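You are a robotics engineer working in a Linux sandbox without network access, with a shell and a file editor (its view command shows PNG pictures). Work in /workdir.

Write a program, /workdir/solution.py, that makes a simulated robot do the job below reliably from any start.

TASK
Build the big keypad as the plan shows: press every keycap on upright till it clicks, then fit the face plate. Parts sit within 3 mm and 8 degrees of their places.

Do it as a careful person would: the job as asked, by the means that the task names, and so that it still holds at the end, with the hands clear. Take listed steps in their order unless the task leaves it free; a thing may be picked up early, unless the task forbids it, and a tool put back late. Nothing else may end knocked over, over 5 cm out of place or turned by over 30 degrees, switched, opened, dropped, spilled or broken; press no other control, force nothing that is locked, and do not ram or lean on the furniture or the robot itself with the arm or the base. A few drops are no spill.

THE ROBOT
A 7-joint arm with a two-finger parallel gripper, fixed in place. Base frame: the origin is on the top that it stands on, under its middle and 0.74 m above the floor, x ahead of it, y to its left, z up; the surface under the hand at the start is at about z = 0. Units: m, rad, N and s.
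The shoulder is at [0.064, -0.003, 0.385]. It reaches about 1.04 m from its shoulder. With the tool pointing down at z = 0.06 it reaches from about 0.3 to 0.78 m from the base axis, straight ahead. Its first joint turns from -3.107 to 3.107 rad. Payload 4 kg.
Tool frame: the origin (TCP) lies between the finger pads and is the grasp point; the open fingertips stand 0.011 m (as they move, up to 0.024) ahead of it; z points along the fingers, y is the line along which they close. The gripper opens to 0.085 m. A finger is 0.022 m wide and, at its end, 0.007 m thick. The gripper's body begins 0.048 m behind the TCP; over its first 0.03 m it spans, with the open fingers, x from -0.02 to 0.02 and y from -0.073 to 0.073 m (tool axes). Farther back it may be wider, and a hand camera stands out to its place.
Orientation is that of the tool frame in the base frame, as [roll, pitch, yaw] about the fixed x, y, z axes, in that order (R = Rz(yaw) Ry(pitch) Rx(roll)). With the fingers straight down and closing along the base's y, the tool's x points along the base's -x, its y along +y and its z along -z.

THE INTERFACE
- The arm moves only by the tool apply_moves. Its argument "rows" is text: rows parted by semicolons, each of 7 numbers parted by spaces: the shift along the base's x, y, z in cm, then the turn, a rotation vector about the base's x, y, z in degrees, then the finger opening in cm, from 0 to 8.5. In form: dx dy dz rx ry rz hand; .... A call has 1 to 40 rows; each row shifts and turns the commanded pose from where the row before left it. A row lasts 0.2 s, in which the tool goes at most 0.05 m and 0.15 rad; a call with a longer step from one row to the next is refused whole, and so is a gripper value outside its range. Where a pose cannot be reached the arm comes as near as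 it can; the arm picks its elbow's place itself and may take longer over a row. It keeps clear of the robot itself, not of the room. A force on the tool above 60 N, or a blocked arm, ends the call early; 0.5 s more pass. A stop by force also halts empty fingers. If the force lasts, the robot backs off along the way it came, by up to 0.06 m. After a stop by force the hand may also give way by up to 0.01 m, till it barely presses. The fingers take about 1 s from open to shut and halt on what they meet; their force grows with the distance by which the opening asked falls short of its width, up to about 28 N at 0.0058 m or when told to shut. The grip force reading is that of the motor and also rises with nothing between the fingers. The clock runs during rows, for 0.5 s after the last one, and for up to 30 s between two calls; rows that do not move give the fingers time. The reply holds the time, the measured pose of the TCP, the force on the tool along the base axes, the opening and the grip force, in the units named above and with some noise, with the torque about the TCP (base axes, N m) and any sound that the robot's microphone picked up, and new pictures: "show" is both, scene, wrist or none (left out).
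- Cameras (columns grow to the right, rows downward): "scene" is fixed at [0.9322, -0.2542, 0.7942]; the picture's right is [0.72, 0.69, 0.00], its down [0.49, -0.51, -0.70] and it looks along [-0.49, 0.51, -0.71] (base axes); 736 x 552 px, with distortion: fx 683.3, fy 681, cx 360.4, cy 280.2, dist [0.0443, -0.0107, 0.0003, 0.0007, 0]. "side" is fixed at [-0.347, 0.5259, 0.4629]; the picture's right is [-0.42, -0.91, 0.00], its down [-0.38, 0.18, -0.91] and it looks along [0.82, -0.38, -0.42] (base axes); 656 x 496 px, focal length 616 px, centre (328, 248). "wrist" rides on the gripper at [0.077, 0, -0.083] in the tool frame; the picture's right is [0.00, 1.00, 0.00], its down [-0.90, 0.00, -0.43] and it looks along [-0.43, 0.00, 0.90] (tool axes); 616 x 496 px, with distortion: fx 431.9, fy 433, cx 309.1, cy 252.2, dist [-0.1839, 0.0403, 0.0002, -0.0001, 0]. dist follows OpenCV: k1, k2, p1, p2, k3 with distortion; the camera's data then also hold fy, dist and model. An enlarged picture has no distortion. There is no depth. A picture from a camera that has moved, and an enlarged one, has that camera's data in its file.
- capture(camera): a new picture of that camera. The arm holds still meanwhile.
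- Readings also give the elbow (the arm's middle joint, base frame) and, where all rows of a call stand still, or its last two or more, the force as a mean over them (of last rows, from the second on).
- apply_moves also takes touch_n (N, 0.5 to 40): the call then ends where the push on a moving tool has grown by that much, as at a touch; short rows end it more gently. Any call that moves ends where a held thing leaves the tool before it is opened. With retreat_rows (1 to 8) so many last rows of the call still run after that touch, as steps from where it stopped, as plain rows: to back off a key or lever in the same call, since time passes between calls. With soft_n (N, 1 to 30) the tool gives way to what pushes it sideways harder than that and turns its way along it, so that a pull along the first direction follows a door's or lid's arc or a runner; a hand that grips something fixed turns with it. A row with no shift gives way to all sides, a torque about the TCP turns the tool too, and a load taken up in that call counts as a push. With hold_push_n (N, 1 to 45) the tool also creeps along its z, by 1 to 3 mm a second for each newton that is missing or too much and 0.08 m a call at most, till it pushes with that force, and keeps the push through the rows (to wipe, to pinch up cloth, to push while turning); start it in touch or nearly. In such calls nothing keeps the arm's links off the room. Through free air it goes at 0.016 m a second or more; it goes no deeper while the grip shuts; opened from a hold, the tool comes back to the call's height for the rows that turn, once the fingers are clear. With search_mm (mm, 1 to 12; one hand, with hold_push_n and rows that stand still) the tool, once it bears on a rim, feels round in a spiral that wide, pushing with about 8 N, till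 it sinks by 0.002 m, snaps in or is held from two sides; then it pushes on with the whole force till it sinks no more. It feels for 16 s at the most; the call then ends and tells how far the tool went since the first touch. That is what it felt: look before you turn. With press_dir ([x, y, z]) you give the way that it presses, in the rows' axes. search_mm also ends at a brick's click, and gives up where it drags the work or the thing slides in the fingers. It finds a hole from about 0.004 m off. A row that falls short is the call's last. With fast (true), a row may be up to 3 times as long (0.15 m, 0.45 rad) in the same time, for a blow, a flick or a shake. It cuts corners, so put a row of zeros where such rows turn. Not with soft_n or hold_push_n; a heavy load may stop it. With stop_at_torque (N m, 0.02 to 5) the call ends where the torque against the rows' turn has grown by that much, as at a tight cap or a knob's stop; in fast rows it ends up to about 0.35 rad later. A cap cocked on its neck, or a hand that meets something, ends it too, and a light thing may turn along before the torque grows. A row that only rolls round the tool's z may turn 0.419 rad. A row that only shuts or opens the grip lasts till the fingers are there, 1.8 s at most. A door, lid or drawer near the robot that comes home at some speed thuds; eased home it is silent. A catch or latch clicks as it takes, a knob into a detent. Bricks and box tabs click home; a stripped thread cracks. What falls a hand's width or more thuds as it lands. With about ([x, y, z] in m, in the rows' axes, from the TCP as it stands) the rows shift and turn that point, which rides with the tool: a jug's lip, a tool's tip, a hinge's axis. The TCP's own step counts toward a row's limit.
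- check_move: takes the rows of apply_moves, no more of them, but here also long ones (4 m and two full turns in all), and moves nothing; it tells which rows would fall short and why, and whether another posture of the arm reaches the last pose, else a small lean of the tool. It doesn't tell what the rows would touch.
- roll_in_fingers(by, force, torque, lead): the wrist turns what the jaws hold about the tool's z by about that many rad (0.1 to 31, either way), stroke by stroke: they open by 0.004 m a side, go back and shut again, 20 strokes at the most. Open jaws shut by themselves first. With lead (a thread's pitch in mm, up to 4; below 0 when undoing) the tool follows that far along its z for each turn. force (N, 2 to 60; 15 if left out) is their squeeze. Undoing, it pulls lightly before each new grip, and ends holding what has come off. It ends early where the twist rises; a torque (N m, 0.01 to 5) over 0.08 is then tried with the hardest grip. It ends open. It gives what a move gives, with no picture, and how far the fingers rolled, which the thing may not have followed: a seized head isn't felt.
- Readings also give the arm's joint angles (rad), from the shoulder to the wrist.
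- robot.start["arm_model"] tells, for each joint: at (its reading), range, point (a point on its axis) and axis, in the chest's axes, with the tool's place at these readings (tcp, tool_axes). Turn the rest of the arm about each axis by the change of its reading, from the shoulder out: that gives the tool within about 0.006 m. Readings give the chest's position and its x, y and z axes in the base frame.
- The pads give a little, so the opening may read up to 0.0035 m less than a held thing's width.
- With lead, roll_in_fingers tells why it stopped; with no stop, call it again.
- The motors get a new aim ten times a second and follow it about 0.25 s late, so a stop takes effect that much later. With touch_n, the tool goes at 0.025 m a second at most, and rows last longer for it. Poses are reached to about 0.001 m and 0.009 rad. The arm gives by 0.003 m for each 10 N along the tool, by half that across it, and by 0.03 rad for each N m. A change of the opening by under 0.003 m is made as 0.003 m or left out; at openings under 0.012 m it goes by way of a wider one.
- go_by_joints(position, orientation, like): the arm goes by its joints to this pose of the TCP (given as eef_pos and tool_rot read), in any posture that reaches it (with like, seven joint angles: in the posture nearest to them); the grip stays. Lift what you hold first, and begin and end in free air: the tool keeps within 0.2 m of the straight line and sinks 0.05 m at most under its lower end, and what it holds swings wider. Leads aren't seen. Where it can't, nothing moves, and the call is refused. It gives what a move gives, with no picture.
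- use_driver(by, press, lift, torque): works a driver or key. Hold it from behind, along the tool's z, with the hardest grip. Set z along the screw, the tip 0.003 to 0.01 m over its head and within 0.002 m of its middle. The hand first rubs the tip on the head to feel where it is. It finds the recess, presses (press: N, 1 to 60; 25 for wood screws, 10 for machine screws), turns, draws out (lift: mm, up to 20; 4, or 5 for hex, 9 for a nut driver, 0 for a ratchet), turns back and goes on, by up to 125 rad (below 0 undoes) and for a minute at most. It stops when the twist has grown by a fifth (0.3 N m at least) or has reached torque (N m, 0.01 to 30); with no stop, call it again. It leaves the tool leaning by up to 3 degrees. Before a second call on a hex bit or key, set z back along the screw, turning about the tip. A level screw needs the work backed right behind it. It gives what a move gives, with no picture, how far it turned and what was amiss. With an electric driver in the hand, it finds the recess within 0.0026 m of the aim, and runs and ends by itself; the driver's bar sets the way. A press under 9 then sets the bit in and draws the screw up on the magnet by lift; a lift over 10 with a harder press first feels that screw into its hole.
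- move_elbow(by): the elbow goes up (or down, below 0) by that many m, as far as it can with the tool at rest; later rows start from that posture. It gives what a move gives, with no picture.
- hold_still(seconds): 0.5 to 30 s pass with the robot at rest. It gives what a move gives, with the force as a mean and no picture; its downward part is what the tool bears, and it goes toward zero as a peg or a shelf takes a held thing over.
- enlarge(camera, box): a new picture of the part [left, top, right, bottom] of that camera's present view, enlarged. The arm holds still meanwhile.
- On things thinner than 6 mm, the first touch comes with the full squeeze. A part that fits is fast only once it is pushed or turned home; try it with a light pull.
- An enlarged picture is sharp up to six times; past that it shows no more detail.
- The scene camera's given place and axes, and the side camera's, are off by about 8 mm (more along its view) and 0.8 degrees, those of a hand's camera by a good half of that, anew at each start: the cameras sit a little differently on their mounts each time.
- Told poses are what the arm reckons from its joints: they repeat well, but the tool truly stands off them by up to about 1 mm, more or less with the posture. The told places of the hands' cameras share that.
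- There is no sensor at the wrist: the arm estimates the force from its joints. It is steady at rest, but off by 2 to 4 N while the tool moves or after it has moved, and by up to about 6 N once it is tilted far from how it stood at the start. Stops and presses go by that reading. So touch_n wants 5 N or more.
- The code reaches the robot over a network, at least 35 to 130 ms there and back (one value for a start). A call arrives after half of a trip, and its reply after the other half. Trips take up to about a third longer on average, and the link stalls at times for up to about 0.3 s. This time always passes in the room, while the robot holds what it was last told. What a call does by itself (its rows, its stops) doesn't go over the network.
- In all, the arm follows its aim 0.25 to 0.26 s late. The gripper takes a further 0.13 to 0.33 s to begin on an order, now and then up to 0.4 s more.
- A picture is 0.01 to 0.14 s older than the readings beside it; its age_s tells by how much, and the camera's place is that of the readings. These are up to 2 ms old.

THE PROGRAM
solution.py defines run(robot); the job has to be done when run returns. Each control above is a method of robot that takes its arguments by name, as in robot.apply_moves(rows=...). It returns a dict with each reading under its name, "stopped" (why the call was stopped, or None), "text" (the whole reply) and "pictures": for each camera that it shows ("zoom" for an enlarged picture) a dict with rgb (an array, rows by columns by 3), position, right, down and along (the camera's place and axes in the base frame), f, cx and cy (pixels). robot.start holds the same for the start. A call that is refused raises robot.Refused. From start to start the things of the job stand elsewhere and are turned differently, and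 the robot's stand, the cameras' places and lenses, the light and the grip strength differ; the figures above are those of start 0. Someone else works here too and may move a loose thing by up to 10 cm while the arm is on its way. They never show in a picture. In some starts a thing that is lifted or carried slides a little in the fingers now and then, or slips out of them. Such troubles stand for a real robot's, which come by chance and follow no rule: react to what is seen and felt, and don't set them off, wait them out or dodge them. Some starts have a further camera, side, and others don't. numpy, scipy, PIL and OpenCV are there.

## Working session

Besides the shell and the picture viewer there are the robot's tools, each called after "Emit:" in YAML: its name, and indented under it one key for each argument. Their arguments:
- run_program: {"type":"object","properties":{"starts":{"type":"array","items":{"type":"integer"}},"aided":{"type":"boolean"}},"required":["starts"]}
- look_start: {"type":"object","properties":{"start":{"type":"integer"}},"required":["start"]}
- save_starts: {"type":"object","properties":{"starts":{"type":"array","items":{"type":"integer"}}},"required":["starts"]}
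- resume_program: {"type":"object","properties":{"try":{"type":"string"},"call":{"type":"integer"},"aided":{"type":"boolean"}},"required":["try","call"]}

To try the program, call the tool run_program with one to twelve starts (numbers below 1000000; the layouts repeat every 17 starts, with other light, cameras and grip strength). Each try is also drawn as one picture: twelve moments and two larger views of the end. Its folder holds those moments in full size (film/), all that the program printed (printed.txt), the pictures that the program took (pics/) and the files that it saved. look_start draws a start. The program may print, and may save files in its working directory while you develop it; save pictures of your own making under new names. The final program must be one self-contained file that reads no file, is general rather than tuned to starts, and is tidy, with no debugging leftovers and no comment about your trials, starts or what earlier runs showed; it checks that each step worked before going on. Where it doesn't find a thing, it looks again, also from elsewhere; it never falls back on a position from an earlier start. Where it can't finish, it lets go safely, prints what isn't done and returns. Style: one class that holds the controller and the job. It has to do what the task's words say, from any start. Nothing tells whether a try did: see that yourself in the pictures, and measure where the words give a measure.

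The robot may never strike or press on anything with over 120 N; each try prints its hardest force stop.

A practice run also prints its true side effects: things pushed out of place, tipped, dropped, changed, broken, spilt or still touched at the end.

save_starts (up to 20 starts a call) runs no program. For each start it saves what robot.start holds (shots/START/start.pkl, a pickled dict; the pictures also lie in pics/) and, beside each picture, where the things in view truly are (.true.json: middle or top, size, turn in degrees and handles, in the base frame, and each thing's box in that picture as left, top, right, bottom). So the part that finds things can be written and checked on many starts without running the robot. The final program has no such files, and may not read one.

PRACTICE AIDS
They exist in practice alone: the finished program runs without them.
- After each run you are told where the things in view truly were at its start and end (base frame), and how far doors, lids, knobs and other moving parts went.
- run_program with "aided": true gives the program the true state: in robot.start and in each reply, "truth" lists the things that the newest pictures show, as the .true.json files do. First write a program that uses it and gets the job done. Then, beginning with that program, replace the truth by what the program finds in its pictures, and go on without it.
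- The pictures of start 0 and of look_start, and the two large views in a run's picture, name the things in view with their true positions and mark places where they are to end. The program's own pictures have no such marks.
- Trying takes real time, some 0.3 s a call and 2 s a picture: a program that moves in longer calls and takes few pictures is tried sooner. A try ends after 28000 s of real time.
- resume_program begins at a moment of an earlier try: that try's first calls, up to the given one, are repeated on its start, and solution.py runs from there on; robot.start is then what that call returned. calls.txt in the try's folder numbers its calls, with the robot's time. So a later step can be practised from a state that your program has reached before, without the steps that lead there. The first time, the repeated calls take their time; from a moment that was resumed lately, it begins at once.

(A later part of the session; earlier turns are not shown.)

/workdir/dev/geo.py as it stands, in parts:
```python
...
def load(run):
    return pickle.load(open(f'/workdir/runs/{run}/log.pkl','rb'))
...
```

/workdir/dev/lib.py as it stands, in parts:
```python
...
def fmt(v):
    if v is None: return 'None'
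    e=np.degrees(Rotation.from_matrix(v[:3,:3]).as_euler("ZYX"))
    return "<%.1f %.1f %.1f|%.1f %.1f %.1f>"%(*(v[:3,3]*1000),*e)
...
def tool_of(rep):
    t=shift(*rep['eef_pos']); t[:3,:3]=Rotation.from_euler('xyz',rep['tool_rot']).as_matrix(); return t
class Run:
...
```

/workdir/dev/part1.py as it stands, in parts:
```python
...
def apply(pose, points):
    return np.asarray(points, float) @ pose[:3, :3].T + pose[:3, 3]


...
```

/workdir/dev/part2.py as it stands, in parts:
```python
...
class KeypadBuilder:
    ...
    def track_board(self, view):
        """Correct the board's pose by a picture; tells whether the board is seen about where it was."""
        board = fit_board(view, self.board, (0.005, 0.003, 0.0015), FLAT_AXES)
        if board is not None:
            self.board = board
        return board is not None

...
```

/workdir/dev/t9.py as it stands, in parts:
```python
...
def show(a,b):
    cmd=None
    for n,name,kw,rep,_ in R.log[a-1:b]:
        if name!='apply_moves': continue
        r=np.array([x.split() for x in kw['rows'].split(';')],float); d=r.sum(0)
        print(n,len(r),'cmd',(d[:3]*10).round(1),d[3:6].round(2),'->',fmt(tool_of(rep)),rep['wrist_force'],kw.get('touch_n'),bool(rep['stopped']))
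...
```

Emit:
run_program:
  starts: [0,1,2,5,13,15]

```text
start 0: the program ran to its end; ended at 790 s after 563 calls; force stops 0; side effects: none; picture: runs/010_start0/film.png
truly, at the start (base frame, m): face plate middle [0.712, 0.33, 0.018], turned 0.0 degrees; number keycap middle [0.09, 0.239, 0.012], turned 8.0 degrees; clear keycap middle [0.15, 0.239, 0.012], turned -5.0 degrees; number keycap middle [0.21, 0.239, 0.012], turned 84.0 degrees; number keycap middle [0.27, 0.239, 0.012], turned -12.0 degrees; number keycap middle [0.09, 0.311, 0.012], turned -6.0 degrees; number keycap middle [0.15, 0.311, 0.012], turned -88.0 degrees; confirm keycap middle [0.21, 0.311, 0.012], turned 4.0 degrees; number keycap middle [0.27, 0.311, 0.012], turned 14.0 degrees; number keycap middle [0.621, 0.195, 0.012], turned -7.0 degrees; number keycap middle [0.681, 0.194, 0.012], turned 6.0 degrees; cancel keycap middle [0.741, 0.194, 0.012], turned -3.0 degrees; number keycap middle [0.801, 0.193, 0.012], turned 93.0 degrees; keypad plan middle [0.439, 0.555, 0.133], turned 0.0 degrees; switch board middle [0.45, 0.27, 0.029], turned 0.0 degrees; small keycap tray middle [0.18, 0.275, 0.006], turned 0.0 degrees
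truly, at the end (base frame, m): face plate middle [0.71, 0.334, 0.018], turned 2.0 degrees; number keycap middle [0.386, 0.206, 0.042], turned 0.0 degrees; clear keycap middle [0.512, 0.249, 0.042], turned 0.0 degrees; number keycap middle [0.427, 0.29, 0.042], turned 1.0 degrees; number keycap middle [0.47, 0.206, 0.042], turned 1.0 degrees; number keycap middle [0.386, 0.248, 0.042], turned 1.0 degrees; number keycap middle [0.385, 0.289, 0.042], turned 1.0 degrees; confirm keycap middle [0.512, 0.207, 0.042], turned 1.0 degrees; number keycap middle [0.47, 0.248, 0.042], turned 0.0 degrees; number keycap middle [0.469, 0.29, 0.042], turned 1.0 degrees; number keycap middle [0.428, 0.206, 0.042], turned 0.0 degrees; cancel keycap middle [0.511, 0.291, 0.042], turned 1.0 degrees; number keycap middle [0.428, 0.248, 0.042], turned 1.0 degrees; switch board middle [0.448, 0.268, 0.029], turned 1.0 degrees; small keycap tray middle [0.18, 0.275, 0.006], turned 0.0 degrees; keypad plan middle [0.439, 0.555, 0.133], turned 0.0 degrees
 67.1|1.0 -0.1 0.1>) #516-517 t724 -> <448.5 267.9 66.9|1.0 0.0 0.0>
      #518 apply_moves {'touch_n': 6} pos [0.4457, 0.3302, 0.0742] F [1.7, -0.9, 3.5] w 0.0259 heard None went None stop: stopped in row 13: the force on the tool changed by as much as was asked; the commanded pose now lies on the r
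  measure_plate(<448.7 268.2 45.4|1.0 -0.1 0.0>) #518-519 t728 -> <447.9 267.2 47.7|0.6 -2.7 1.0>
lay_plate(<-3.2 62.1 28.3|0.2 -10.0 179.6>) #509-520 t729 -> False
      #525 apply_moves {'touch_n': 6} pos [0.7068, 0.394, 0.0403] F [0.6, -2.3, 1.4] w 0.0259 heard None went None stop: stopped in row 20: the force on the tool changed by as much as was asked; the commanded pose now lies on the r
put_down_here() #523-528 t742 -> None
  track_board(view) #531-531 t747 -> True
      BOARD <447.8 268.5 29.0|1.0 0.0 0.0>
find_board_again() #528-531 t747 -> True
look_at_plate(<710.5 332.4 11.7|2.2 0.0 -0.2>) #531-534 t750 -> <710.3 333.3 11.6|2.6 0.0 -0.1>
  approach([..16] 0.042) #534-536 t754 -> plan(side 0 lean 10 depth 18.0 cost 0.33)
  measure_plate(<710.3 333.3 11.6|2.6 0.0 -0.1>) #536-537 t754 -> <710.9 333.1 11.3|2.6 -0.0 0.1>
  grasp(plan(side 0 lean 10 depth 18.0 cost 0.33) <708.1 395.5 33.4|2.6 -0.0 0.1> 0.026) #537-541 t762 -> <-0.1 -0.2 8.0|-0.0 -10.2 180.0>
pick_plate() #534-541 t762 -> <-4.0 62.3 29.7|-0.0 -10.2 180.0>
  track_board(view) #544-544 t765 -> True
      BOARD <448.1 268.3 29.0|1.0 0.0 0.0>
  measure_plate(<449.0 268.4 82.6|1.1 -0.3 0.1>) #546-547 t767 -> <448.6 268.6 82.6|1.3 -0.2 -0.0>
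  measure_plate(<447.8 268.8 67.5|0.8 -0.2 -0.0>) #548-549 t768 -> <448.1 268.9 67.9|0.8 -0.2 -0.0>
      #550 apply_moves {'touch_n': 6} pos [0.4467, 0.3311, 0.0752] F [0.8, -1.5, 1.2] w 0.0259 heard None went None stop: stopped in row 14: the force on the tool changed by as much as was asked; the commanded pose now lies on the r
  measure_plate(<448.9 269.2 45.5|0.9 -0.1 0.1>) #550-551 t772 -> <447.3 267.4 49.7|0.7 -1.3 2.7>
lay_plate(<-4.0 62.3 29.7|-0.0 -10.2 180.0>) #541-552 t774 -> False
      #557 apply_moves {'touch_n': 6} pos [0.7069, 0.396, 0.0412] F [1.0, -1.7, 1.9] w 0.0259 heard None went None stop: stopped in row 21: the force on the tool changed by as much as was asked; the commanded pose now lies on the r
put_down_here() #555-560 t786 -> None
  track_board(view) #563-563 t790 -> True
      BOARD <447.6 268.2 29.0|1.0 0.0 0.0>
find_board_again() #560-563 t790 -> True
Not done: all keycaps are on, but the face plate is not fitted.
cpu 51 t 790

start 1: the program ran to its end; ended at 832 s after 588 calls; force stops 0; side effects: none; picture: runs/010_start1/film.png
truly, at the start (base frame, m): face plate middle [0.328, -0.67, 0.018], turned -89.0 degrees; number keycap middle [0.239, -0.04, 0.012], turned -82.0 degrees; clear keycap middle [0.239, -0.1, 0.012], turned -95.0 degrees; number keycap middle [0.239, -0.16, 0.012], turned -6.0 degrees; number keycap middle [0.239, -0.22, 0.012], turned -102.0 degrees; number keycap middle [0.311, -0.04, 0.012], turned -96.0 degrees; number keycap middle [0.311, -0.1, 0.012], turned -178.0 degrees; confirm keycap middle [0.311, -0.16, 0.012], turned -86.0 degrees; number keycap middle [0.311, -0.22, 0.012], turned -76.0 degrees; number keycap middle [0.19, -0.583, 0.012], turned -96.0 degrees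; number keycap middle [0.191, -0.643, 0.012], turned -83.0 degrees; cancel keycap middle [0.192, -0.703, 0.012], turned -92.0 degrees; number keycap middle [0.194, -0.763, 0.012], turned 4.0 degrees
truly, at the end (base frame, m): face plate middle [0.336, -0.669, 0.018], turned -88.0 degrees; number keycap middle [0.207, -0.337, 0.042], turned -90.0 degrees; clear keycap middle [0.25, -0.463, 0.042], turned -90.0 degrees; number keycap middle [0.292, -0.379, 0.042], turned -89.0 degrees; number keycap middle [0.208, -0.421, 0.042], turned -90.0 degrees; number keycap middle [0.249, -0.337, 0.042], turned -90.0 degrees; number keycap middle [0.291, -0.337, 0.042], turned -89.0 degrees; confirm keycap middle [0.208, -0.463, 0.042], turned -90.0 degrees; number keycap middle [0.25, -0.421, 0.042], turned -90.0 degrees; number keycap middle [0.292, -0.421, 0.042], turned -90.0 degrees; number keycap middle [0.208, -0.379, 0.042], turned -90.0 degrees; cancel keycap middle [0.292, -0.463, 0.042], turned -90.0 degrees; number keycap middle [0.25, -0.379, 0.042], turned -90.0 degrees; switch board middle [0.27, -0.4, 0.029], turned -90.0 degrees; small keycap tray middle [0.275, -0.13, 0.006], turned -90.0 degrees; keypad plan middle [0.558, -0.387, 0.133], turned -90.0 degrees
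.9|-89.5 -0.2 0.1>
      #543 apply_moves {'touch_n': 6} pos [0.3317, -0.3982, 0.0758] F [0.9, -1.1, 0.3] w 0.0261 heard None went None stop: stopped in row 14: the force on the tool changed by as much as was asked; the commanded pose now lies on the r
  measure_plate(<269.8 -400.6 45.9|-89.5 -0.0 -0.2>) #543-544 t770 -> <270.0 -400.0 48.3|-89.4 -0.3 -1.9>
lay_plate(<-2.8 62.6 29.3|-0.3 -9.9 -180.0>) #534-545 t772 -> False
      #550 apply_moves {'touch_n': 6} pos [0.398, -0.6657, 0.0419] F [2.7, -1.6, -0.7] w 0.0261 heard None went None stop: stopped in row 21: the force on the tool changed by as much as was asked; the commanded pose now lies on the r
put_down_here() #548-553 t784 -> None
  track_board(view) #556-556 t788 -> True
      BOARD <270.2 -400.2 29.6|-89.6 0.0 0.0>
find_board_again() #553-556 t788 -> True
look_at_plate(<335.4 -670.1 12.2|-87.9 -0.1 0.0>) #556-559 t792 -> <336.2 -669.5 12.3|-88.2 0.0 0.1>
  approach([..16] 0.042) #559-561 t796 -> plan(side 0 lean 10 depth 18.0 cost 0.32)
  measure_plate(<336.2 -669.5 12.3|-88.2 0.0 0.1>) #561-562 t796 -> <336.4 -669.8 12.4|-88.2 0.0 0.2>
  grasp(plan(side 0 lean 10 depth 18.0 cost 0.32) <398.8 -667.8 34.6|-88.2 0.0 0.2> 0.026) #562-566 t803 -> <1.2 -0.7 7.6|-0.1 -10.1 179.9>
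pick_plate() #559-566 t803 -> <-2.6 61.9 29.1|-0.1 -10.1 179.9>
  track_board(view) #569-569 t806 -> True
      BOARD <270.2 -400.2 29.6|-89.5 0.0 0.0>
  measure_plate(<270.5 -400.8 82.5|-89.2 -0.5 0.2>) #571-572 t808 -> <270.7 -400.5 81.9|-89.2 -0.4 0.1>
  measure_plate(<269.7 -400.3 68.4|-89.7 -0.0 -0.2>) #573-574 t810 -> <269.8 -400.3 68.7|-89.7 -0.0 -0.3>
      #575 apply_moves {'touch_n': 6} pos [0.332, -0.3982, 0.0758] F [1.5, -1.8, -0.4] w 0.0261 heard None went None stop: stopped in row 14: the force on the tool changed by as much as was asked; the commanded pose now lies on the r
  measure_plate(<270.6 -401.1 46.1|-89.5 -0.0 -0.0>) #575-576 t814 -> <269.1 -399.2 49.9|-89.6 -1.1 1.3>
lay_plate(<-2.6 61.9 29.1|-0.1 -10.1 179.9>) #566-577 t815 -> False
      #582 apply_moves {'touch_n': 6} pos [0.398, -0.666, 0.0418] F [0.7, -2.5, 2.0] w 0.0261 heard None went None stop: stopped in row 21: the force on the tool changed by as much as was asked; the commanded pose now lies on the r
put_down_here() #580-585 t827 -> None
  track_board(view) #588-588 t831 -> True
      BOARD <270.1 -399.9 29.6|-89.5 0.0 0.0>
find_board_again() #585-588 t831 -> True
Not done: all keycaps are on, but the face plate is not fitted.
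cpu 62 t 831

start 2: the program ran to its end; ended at 824 s after 576 calls; force stops 0; side effects: pressed on kit shelves with the arm or base; picture: runs/010_start2/film.png
truly, at the start (base frame, m): face plate middle [0.724, 0.333, 0.018], turned -3.0 degrees; number keycap middle [0.09, 0.239, 0.012], turned 8.0 degrees; clear keycap middle [0.15, 0.239, 0.012], turned -5.0 degrees; number keycap middle [0.21, 0.239, 0.012], turned 84.0 degrees; number keycap middle [0.27, 0.239, 0.012], turned -12.0 degrees; number keycap middle [0.09, 0.311, 0.012], turned -6.0 degrees; number keycap middle [0.15, 0.311, 0.012], turned -88.0 degrees; confirm keycap middle [0.21, 0.311, 0.012], turned 4.0 degrees; number keycap middle [0.27, 0.311, 0.012], turned 14.0 degrees; number keycap middle [0.626, 0.203, 0.012], turned -10.0 degrees; number keycap middle [0.686, 0.199, 0.012], turned 3.0 degrees; cancel keycap middle [0.746, 0.196, 0.012], turned -6.0 degrees; number keycap middle [0.806, 0.192, 0.012], turned 90.0 degrees; switch board middle [0.45, 0.27, 0.029], turned 0.0 degrees; large keycap tray middle [0.722, 0.299, 0.006], turned -3.0 degrees; keypad plan middle [0.441, 0.566, 0.133], turned 0.0 degrees
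truly, at the end (base frame, m): face plate middle [0.728, 0.334, 0.018], turned -6.0 degrees; number keycap middle [0.387, 0.208, 0.042], turned 0.0 degrees; clear keycap middle [0.514, 0.25, 0.042], turned 0.0 degrees; number keycap middle [0.43, 0.292, 0.042], turned 0.0 degrees; number keycap middle [0.471, 0.208, 0.042], turned 0.0 degrees; number keycap middle [0.388, 0.25, 0.042], turned 0.0 degrees; number keycap middle [0.388, 0.292, 0.042], turned 0.0 degrees; confirm keycap middle [0.513, 0.208, 0.042], turned 0.0 degrees; number keycap middle [0.472, 0.25, 0.042], turned 0.0 degrees; number keycap middle [0.472, 0.292, 0.042], turned -1.0 degrees; number keycap middle [0.429, 0.208, 0.042], turned 0.0 degrees; cancel keycap middle [0.514, 0.292, 0.042], turned 0.0 degrees; number keycap middle [0.43, 0.25, 0.042], turned 0.0 degrees; switch board middle [0.451, 0.27, 0.029], turned 0.0 degrees; small keycap tray middle [0.18, 0.275, 0.006], turned 0.0 degrees; keypad plan middle [0.441, 0.566, 0.133], turned 0.0 degrees
5, 0.0745] F [0.7, 0.6, 0.8] w 0.026 heard None went None stop: stopped in row 14: the force on the tool changed by as much as was asked; the commanded pose now lies on the r
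  measure_plate(<451.1 270.0 44.8|-0.6 -0.1 -0.0>) #529-530 t758 -> <449.3 268.3 49.5|-0.8 -1.0 2.0>
lay_plate(<-4.7 62.5 29.4|-0.1 -15.1 -179.7>) #520-531 t759 -> False
      #536 apply_moves {'touch_n': 6} pos [0.7301, 0.3964, 0.0406] F [1.4, 0.8, 2.5] w 0.026 heard None went None stop: stopped in row 21: the force on the tool changed by as much as was asked; the commanded pose now lies on the r
put_down_here() #534-539 t772 -> None
      #540 move_elbow {'by': -0.02215944479896559} pos [0.7183, 0.3974, 0.1028] F [0.8, 1.6, 0.2] w 0.0339 heard None went None stop: None
  track_board(view) #543-543 t778 -> True
      BOARD <451.3 269.7 28.8|-0.6 0.0 0.0>
find_board_again() #539-543 t778 -> True
look_at_plate(<726.3 333.3 11.2|-6.0 -0.0 -0.0>) #543-546 t781 -> <727.7 333.4 11.4|-6.1 0.0 -0.0>
  approach([..14] 0.042) #546-548 t784 -> plan(side 0 lean 15 depth 18.0 cost 0.44)
  measure_plate(<727.7 333.4 11.4|-6.1 0.0 -0.0>) #548-549 t784 -> <727.4 333.0 11.2|-6.1 -0.0 0.0>
  grasp(plan(side 0 lean 15 depth 18.0 cost 0.44) <734.0 395.2 33.3|-6.1 -0.0 0.0> 0.026) #549-554 t793 -> <1.1 0.1 8.1|-0.0 -14.7 -179.8>
pick_plate() #546-554 t793 -> <-4.5 62.5 29.6|-0.0 -14.7 -179.8>
  track_board(view) #557-557 t796 -> True
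      BOARD <451.0 269.0 28.8|-0.5 0.0 0.0>
  measure_plate(<450.4 268.8 82.0|-0.6 -0.2 0.2>) #559-560 t798 -> <450.3 269.1 82.3|-0.7 -0.1 0.2>
  measure_plate(<451.5 268.9 66.6|-0.7 -0.1 0.2>) #561-562 t800 -> <451.2 269.0 66.5|-0.7 -0.2 0.1>
      #563 apply_moves {'touch_n': 6} pos [0.4488, 0.3323, 0.0747] F [0.7, 0.8, -0.1] w 0.026 heard None went None stop: stopped in row 13: the force on the tool changed by as much as was asked; the commanded pose now lies on the r
  measure_plate(<451.4 270.0 45.4|-0.4 -0.2 -0.2>) #563-564 t803 -> None
lay_plate(<-4.5 62.5 29.6|-0.0 -14.7 -179.8>) #554-565 t805 -> False
      #570 apply_moves {'touch_n': 6} pos [0.7327, 0.3957, 0.0407] F [1.9, 1.0, 1.3] w 0.026 heard None went None stop: stopped in row 21: the force on the tool changed by as much as was asked; the commanded pose now lies on the r
put_down_here() #568-573 t818 -> None
  track_board(view) #576-576 t823 -> True
      BOARD <451.4 269.7 28.8|-0.6 0.0 0.0>
find_board_again() #573-576 t823 -> True
Not done: all keycaps are on, but the face plate is not fitted.
cpu 60 t 823

start 5: the program ran to its end; ended at 742 s after 548 calls; force stops 0; side effects: none; picture: runs/010_start5/film.png
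truly, at the start (base frame, m): face plate middle [0.72, 0.339, 0.018], turned 0.0 degrees; number keycap middle [0.09, 0.239, 0.012], turned 8.0 degrees; clear keycap middle [0.15, 0.239, 0.012], turned -5.0 degrees; number keycap middle [0.21, 0.239, 0.012], turned 84.0 degrees; number keycap middle [0.27, 0.239, 0.012], turned -12.0 degrees; number keycap middle [0.09, 0.311, 0.012], turned -6.0 degrees; number keycap middle [0.15, 0.311, 0.012], turned -88.0 degrees; confirm keycap middle [0.21, 0.311, 0.012], turned 4.0 degrees; number keycap middle [0.27, 0.311, 0.012], turned 14.0 degrees; number keycap middle [0.63, 0.203, 0.012], turned -7.0 degrees; number keycap middle [0.69, 0.203, 0.012], turned 6.0 degrees; cancel keycap middle [0.75, 0.203, 0.012], turned -3.0 degrees; number keycap middle [0.877, 0.267, 0.008], turned -173.0 degrees; switch board middle [0.45, 0.27, 0.029], turned 0.0 degrees; keypad plan middle [0.451, 0.563, 0.133], turned 0.0 degrees; small keycap tray middle [0.18, 0.275, 0.006], turned 0.0 degrees
truly, at the end (base frame, m): face plate middle [0.72, 0.34, 0.018], turned 0.0 degrees; number keycap middle [0.387, 0.207, 0.042], turned 0.0 degrees; clear keycap middle [0.513, 0.249, 0.042], turned 0.0 degrees; number keycap middle [0.429, 0.291, 0.042], turned 0.0 degrees; number keycap middle [0.471, 0.207, 0.042], turned 0.0 degrees; number keycap middle [0.387, 0.249, 0.042], turned 0.0 degrees; number keycap middle [0.387, 0.291, 0.042], turned 0.0 degrees; confirm keycap middle [0.513, 0.207, 0.042], turned 0.0 degrees; number keycap middle [0.471, 0.249, 0.042], turned 0.0 degrees; number keycap middle [0.471, 0.291, 0.042], turned 0.0 degrees; number keycap middle [0.429, 0.207, 0.042], turned 0.0 degrees; cancel keycap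 middle [0.513, 0.291, 0.042], turned 1.0 degrees; number keycap middle [0.429, 0.249, 0.042], turned 0.0 degrees; switch board middle [0.45, 0.269, 0.029], turned 0.0 degrees; small keycap tray middle [0.18, 0.275, 0.006], turned 0.0 degrees; keypad plan middle [0.451, 0.563, 0.133], turned 0.0 degrees
68.5 67.8|0.2 0.0 0.1>) #501-502 t678 -> <450.0 268.7 67.8|0.2 0.1 0.2>
      #503 apply_moves {'touch_n': 6} pos [0.4467, 0.3309, 0.0753] F [-2.5, 0.4, 0.4] w 0.026 heard None went None stop: stopped in row 14: the force on the tool changed by as much as was asked; the commanded pose now lies on the r
  measure_plate(<450.4 268.6 45.8|0.2 0.1 0.1>) #503-504 t682 -> <448.6 267.9 48.4|-0.3 -2.2 0.8>
lay_plate(<-4.5 63.1 29.6|0.1 -14.9 -179.9>) #494-505 t683 -> False
      #510 apply_moves {'touch_n': 6} pos [0.717, 0.4026, 0.0462] F [-0.5, -1.2, 1.6] w 0.026 heard None went None stop: stopped in row 20: the force on the tool changed by as much as was asked; the commanded pose now lies on the r
put_down_here() #508-513 t695 -> None
  track_board(view) #516-516 t700 -> True
      BOARD <449.6 268.4 29.3|0.2 0.0 0.0>
find_board_again() #513-516 t700 -> True
look_at_plate(<719.5 339.1 12.1|-0.2 0.1 -0.3>) #516-519 t702 -> <719.7 339.8 12.1|-0.2 0.1 -0.2>
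  approach([..14] 0.042) #519-521 t706 -> plan(side 0 lean 15 depth 18.0 cost 0.43)
  measure_plate(<719.7 339.8 12.1|-0.2 0.1 -0.2>) #521-522 t706 -> <720.5 339.7 12.1|-0.2 -0.0 -0.1>
  grasp(plan(side 0 lean 15 depth 18.0 cost 0.43) <720.7 402.2 34.0|-0.2 -0.0 -0.1> 0.026) #522-526 t714 -> <1.5 -0.8 8.2|0.2 -14.9 180.0>
pick_plate() #519-526 t714 -> <-4.3 61.7 29.4|0.2 -14.9 180.0>
  track_board(view) #529-529 t717 -> True
      BOARD <449.6 268.6 29.3|0.3 0.0 0.0>
  measure_plate(<449.6 269.4 82.2|0.3 -0.0 0.1>) #531-532 t719 -> <449.3 268.7 82.0|0.3 0.1 0.1>
  measure_plate(<449.5 267.8 67.8|0.4 0.1 0.1>) #533-534 t720 -> <449.5 268.1 67.9|0.3 0.2 0.0>
      #535 apply_moves {'touch_n': 6} pos [0.447, 0.3311, 0.0753] F [-0.2, -0.2, 0.2] w 0.026 heard None went None stop: stopped in row 14: the force on the tool changed by as much as was asked; the commanded pose now lies on the r
  measure_plate(<450.6 269.0 45.6|0.2 0.0 -0.0>) #535-536 t724 -> <448.6 267.3 47.5|0.1 -3.4 0.7>
lay_plate(<-4.3 61.7 29.4|0.2 -14.9 180.0>) #526-537 t725 -> False
      #542 apply_moves {'touch_n': 6} pos [0.7176, 0.4018, 0.0414] F [-0.9, -0.1, 0.8] w 0.026 heard None went None stop: stopped in row 21: the force on the tool changed by as much as was asked; the commanded pose now lies on the r
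put_down_here() #540-545 t737 -> None
  track_board(view) #548-548 t742 -> True
      BOARD <449.5 268.4 29.3|0.2 0.0 0.0>
find_board_again() #545-548 t742 -> True
Not done: all keycaps are on, but the face plate is not fitted.
cpu 46 t 742

start 13: the program ran to its end; ended at 754 s after 555 calls; force stops 0; side effects: none; picture: runs/010_start13/film.png
truly, at the start (base frame, m): face plate middle [0.759, 0.347, 0.018], turned 0.0 degrees; number keycap middle [0.14, 0.239, 0.012], turned 8.0 degrees; clear keycap middle [0.2, 0.239, 0.012], turned -5.0 degrees; number keycap middle [0.26, 0.239, 0.012], turned 84.0 degrees; number keycap middle [0.32, 0.239, 0.012], turned -12.0 degrees; number keycap middle [0.14, 0.311, 0.012], turned -6.0 degrees; number keycap middle [0.2, 0.311, 0.012], turned -88.0 degrees; confirm keycap middle [0.26, 0.311, 0.012], turned 4.0 degrees; number keycap middle [0.32, 0.311, 0.012], turned 14.0 degrees; number keycap middle [0.668, 0.211, 0.012], turned -7.0 degrees; number keycap middle [0.907, 0.198, 0.008], turned -97.0 degrees; cancel keycap middle [0.788, 0.21, 0.012], turned -3.0 degrees; number keycap middle [0.744, 0.101, 0.008], turned -87.0 degrees; switch board middle [0.5, 0.27, 0.029], turned 0.0 degrees; keypad plan middle [0.5, 0.57, 0.133], turned 0.0 degrees; small keycap tray middle [0.23, 0.275, 0.006], turned 0.0 degrees
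truly, at the end (base frame, m): face plate middle [0.762, 0.283, 0.018], turned 2.0 degrees; number keycap middle [0.437, 0.208, 0.042], turned 0.0 degrees; clear keycap middle [0.562, 0.25, 0.042], turned 0.0 degrees; number keycap middle [0.478, 0.292, 0.042], turned 0.0 degrees; number keycap middle [0.521, 0.208, 0.042], turned 0.0 degrees; number keycap middle [0.436, 0.25, 0.042], turned 0.0 degrees; number keycap middle [0.436, 0.292, 0.042], turned 1.0 degrees; confirm keycap middle [0.563, 0.208, 0.042], turned 1.0 degrees; number keycap middle [0.52, 0.25, 0.042], turned 0.0 degrees; number keycap middle [0.52, 0.292, 0.042], turned 0.0 degrees; number keycap middle [0.479, 0.208, 0.042], turned 0.0 degrees; cancel keycap middle [0.562, 0.292, 0.042], turned 0.0 degrees; number keycap middle [0.478, 0.25, 0.042], turned 0.0 degrees; large keycap tray middle [0.759, 0.313, 0.006], turned 0.0 degrees; red lead middle [0.955, 0.365, 0.003]; red plug middle [0.955, 0.538, 0.006], turned 11.0 degrees
 plan(side 0 lean 55 depth 18.0 cost 1.56)] 0.042) #513-515 t701 -> plan(side 0 lean 20 depth 18.0 cost 0.51)
  measure_plate(<762.5 340.5 12.2|1.8 -0.1 -0.1>) #515-516 t701 -> <762.9 340.8 12.6|1.8 -0.2 -0.1>
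  grasp(plan(side 0 lean 20 depth 18.0 cost 0.51) <760.8 403.3 34.6|1.8 -0.2 -0.1> 0.026) #516-522 t710 -> <1.9 0.5 8.8|-0.1 -20.2 179.9>
pick_plate() #513-522 t710 -> <-5.5 63.0 29.3|-0.1 -20.2 179.9>
  track_board(view) #525-525 t713 -> True
      BOARD <500.6 268.5 29.3|0.9 0.0 0.0>
  measure_plate(<500.5 269.1 82.3|0.9 -0.2 0.1>) #527-528 t715 -> <500.6 268.9 82.3|1.0 -0.2 0.1>
  measure_plate(<501.3 268.1 67.9|1.0 -0.2 -0.0>) #529-530 t716 -> <501.2 268.6 67.7|1.0 -0.2 0.0>
      #531 apply_moves {'touch_n': 6} pos [0.4961, 0.3313, 0.0758] F [-0.9, -1.1, 2.2] w 0.0261 heard None went None stop: stopped in row 14: the force on the tool changed by as much as was asked; the commanded pose now lies on the r
  measure_plate(<501.5 268.6 46.1|0.7 -0.2 -0.1>) #531-532 t720 -> <499.9 267.5 49.2|0.7 -0.4 1.3>
lay_plate(<-5.5 63.0 29.3|-0.1 -20.2 179.9>) #522-533 t721 -> False
      #538 apply_moves {'touch_n': 6} pos [0.757, 0.4032, 0.0422] F [-0.9, -1.0, -1.3] w 0.0261 heard None went None stop: stopped in row 22: the force on the tool changed by as much as was asked; the commanded pose now lies on the r
put_down_here() #536-541 t734 -> None
  track_board(view) #544-544 t738 -> True
      BOARD <500.4 268.7 29.3|0.7 0.0 0.0>
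find_board_again() #541-544 t738 -> True
look_at_plate(<762.5 340.5 12.2|1.8 -0.1 -0.1>) #544-547 t741 -> <762.5 340.4 12.5|2.2 -0.2 -0.2>
  approach([plan(side 0 lean 20 depth 18.0 cost 0.51) plan(side 0 lean 25 depth 18.0 cost 0.60) plan(side 2 lean -20 depth 18.0 cost 0.63) plan(side 0 lean 30 depth 18.0 cost 0.69) plan(side 2 lean -25 depth 18.0 cost 0.71) plan(side 2 lean -30 depth 18.0 cost 0.79) plan(side 0 lean 35 depth 18.0 cost 1.20) plan(side 2 lean -35 depth 18.0 cost 1.27) plan(side 0 lean 40 depth 18.0 cost 1.29) plan(side 0 lean 45 depth 18.0 cost 1.38) plan(side 0 lean 50 depth 18.0 cost 1.47) plan(side 0 lean 55 depth 18.0 cost 1.56)] 0.042) #547-549 t745 -> plan(side 0 lean 20 depth 18.0 cost 0.51)
  measure_plate(<762.5 340.4 12.5|2.2 -0.2 -0.2>) #549-550 t745 -> <760.8 337.6 12.1|3.4 -1.6 2.8>
  grasp(plan(side 0 lean 20 depth 18.0 cost 0.51) <756.5 398.8 37.1|3.4 -1.6 2.8> 0.026) #550-555 t754 -> None
pick_plate() #547-555 t754 -> None
Not done: all keycaps are on, but the face plate is not fitted.
cpu 50 t 754

start 15: the program ran to its end; ended at 410 s after 275 calls; force stops 0; side effects: none; picture: runs/010_start15/film.png
truly, at the start (base frame, m): face plate middle [0.709, 0.324, 0.018], turned -2.0 degrees; number keycap middle [0.09, 0.239, 0.012], turned 8.0 degrees; clear keycap middle [0.15, 0.239, 0.012], turned -5.0 degrees; number keycap middle [0.21, 0.239, 0.012], turned 84.0 degrees; number keycap middle [0.27, 0.239, 0.012], turned -12.0 degrees; number keycap middle [0.09, 0.311, 0.012], turned -6.0 degrees; number keycap middle [0.15, 0.311, 0.012], turned -88.0 degrees; confirm keycap middle [0.21, 0.311, 0.012], turned 4.0 degrees; number keycap middle [0.27, 0.311, 0.012], turned 14.0 degrees; number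 keycap middle [0.613, 0.192, 0.012], turned -9.0 degrees; number keycap middle [0.877, 0.261, 0.008], turned -121.0 degrees; cancel keycap middle [0.776, 0.176, 0.012], turned 119.0 degrees; number keycap middle [0.869, 0.156, 0.008], turned -92.0 degrees; keypad plan middle [0.488, 0.563, 0.133], turned 1.0 degrees; switch board middle [0.45, 0.27, 0.029], turned 0.0 degrees; small keycap tray middle [0.18, 0.275, 0.006], turned 0.0 degrees
truly, at the end (base frame, m): face plate middle [0.709, 0.324, 0.018], turned -2.0 degrees; number keycap middle [0.387, 0.208, 0.042], turned 0.0 degrees; clear keycap middle [0.513, 0.25, 0.042], turned 0.0 degrees; number keycap middle [0.429, 0.292, 0.042], turned 0.0 degrees; number keycap middle [0.471, 0.208, 0.042], turned 0.0 degrees; number keycap middle [0.387, 0.25, 0.042], turned 0.0 degrees; number keycap middle [0.387, 0.292, 0.042], turned 0.0 degrees; confirm keycap middle [0.513, 0.208, 0.042], turned 0.0 degrees; number keycap middle [0.471, 0.25, 0.042], turned 0.0 degrees; number keycap middle [0.471, 0.292, 0.042], turned 0.0 degrees; number keycap middle [0.532, 0.1, 0.008], turned 0.0 degrees; cancel keycap middle [0.513, 0.292, 0.042], turned 0.0 degrees; number keycap middle [0.429, 0.25, 0.042], turned 0.0 degrees; switch board middle [0.45, 0.27, 0.029], turned 0.0 degrees; large keycap tray middle [0.707, 0.29, 0.006], turned -2.0 degrees; red plug middle [0.905, 0.192, 0.006], turned -9.0 degrees
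an 45 depth 10.5 cost 1.32) plan(side 2 lean 50 depth 10.5 cost 1.41) plan(side 2 lean 55 depth 10.5 cost 1.50) plan(side 2 lean 45 depth 7.0 cost 1.53) plan(side 2 lean 50 depth 7.0 cost 1.62) plan(side 2 lean 55 depth 7.0 cost 1.71)] 0.038) #259-261 t383 -> plan(side 2 lean 45 depth 10.5 cost 1.32)
  measure_key(view 8 <877.3 262.5 15.7|-119.7 0.0 0.0> [0 1 2 3 4 5]) #262-262 t383 -> <877.0 261.4 15.6|-120.0 -0.3 0.3>
  grasp(plan(side 2 lean 45 depth 10.5 cost 1.32) <877.0 261.4 15.6|-120.0 0.0 0.0> 0.028) #262-266 t390 -> <-3.2 0.3 16.2|179.9 44.7 179.9>
pick_key(8:0.09<877.0 261.4 15.6|-120.0 0.0 0.0>) #259-266 t390 -> <-3.2 0.3 16.2|179.9 44.7 179.9>
      #268 move_elbow {'by': 0.08106151202790585} pos [0.8565, 0.2266, 0.0801] F [1.3, -1.2, 0.0] w 0.0281 heard None went None stop: None
      #272 apply_moves {'touch_n': 6} pos [0.5413, 0.1002, 0.0296] F [-0.2, -0.3, -0.3] w 0.0281 heard None went None stop: stopped in row 19: the force on the tool changed by as much as was asked; the commanded pose now lies on the r
    put_down_here() #270-275 t410 -> None
  set_aside(8:0.09<877.0 261.4 15.6|-120.0 0.0 0.0> <-3.2 0.3 16.2|179.9 44.7 179.9>) #266-275 t410 -> None
press_on(8:0.09<877.0 261.4 15.6|-120.0 0.0 0.0> <-3.2 0.3 16.2|179.9 44.7 179.9>) #266-275 t410 -> False
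    take_up_stance() #275-275 t410 -> None
  approach([..138] 0.038) #275-275 t410 -> None
pick_key(8:0.00<532.3 100.7 14.7|0.7 0.0 0.0>) #275-275 t410 -> None
    take_up_stance() #275-275 t410 -> None
  approach([..138] 0.038) #275-275 t410 -> None
pick_key(8:0.00<532.3 100.7 14.7|0.7 0.0 0.0>) #275-275 t410 -> None
    take_up_stance() #275-275 t410 -> None
  approach([..138] 0.038) #275-275 t410 -> None
pick_key(8:0.00<532.3 100.7 14.7|0.7 0.0 0.0>) #275-275 t410 -> None
    take_up_stance() #275-275 t410 -> None
  approach([..138] 0.038) #275-275 t410 -> None
pick_key(8:0.00<532.3 100.7 14.7|0.7 0.0 0.0>) #275-275 t410 -> None
    take_up_stance() #275-275 t410 -> None
  approach([..138] 0.038) #275-275 t410 -> None
pick_key(8:0.00<532.3 100.7 14.7|0.7 0.0 0.0>) #275-275 t410 -> None
    take_up_stance() #275-275 t410 -> None
  approach([..138] 0.038) #275-275 t410 -> None
pick_key(8:0.00<532.3 100.7 14.7|0.7 0.0 0.0>) #275-275 t410 -> None
    take_up_stance() #275-275 t410 -> None
  approach([..138] 0.038) #275-275 t410 -> None
pick_key(8:0.00<532.3 100.7 14.7|0.7 0.0 0.0>) #275-275 t410 -> None
Not done: keycaps 8 are not on, so the face plate is not fitted either.
cpu 48 t 410
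```

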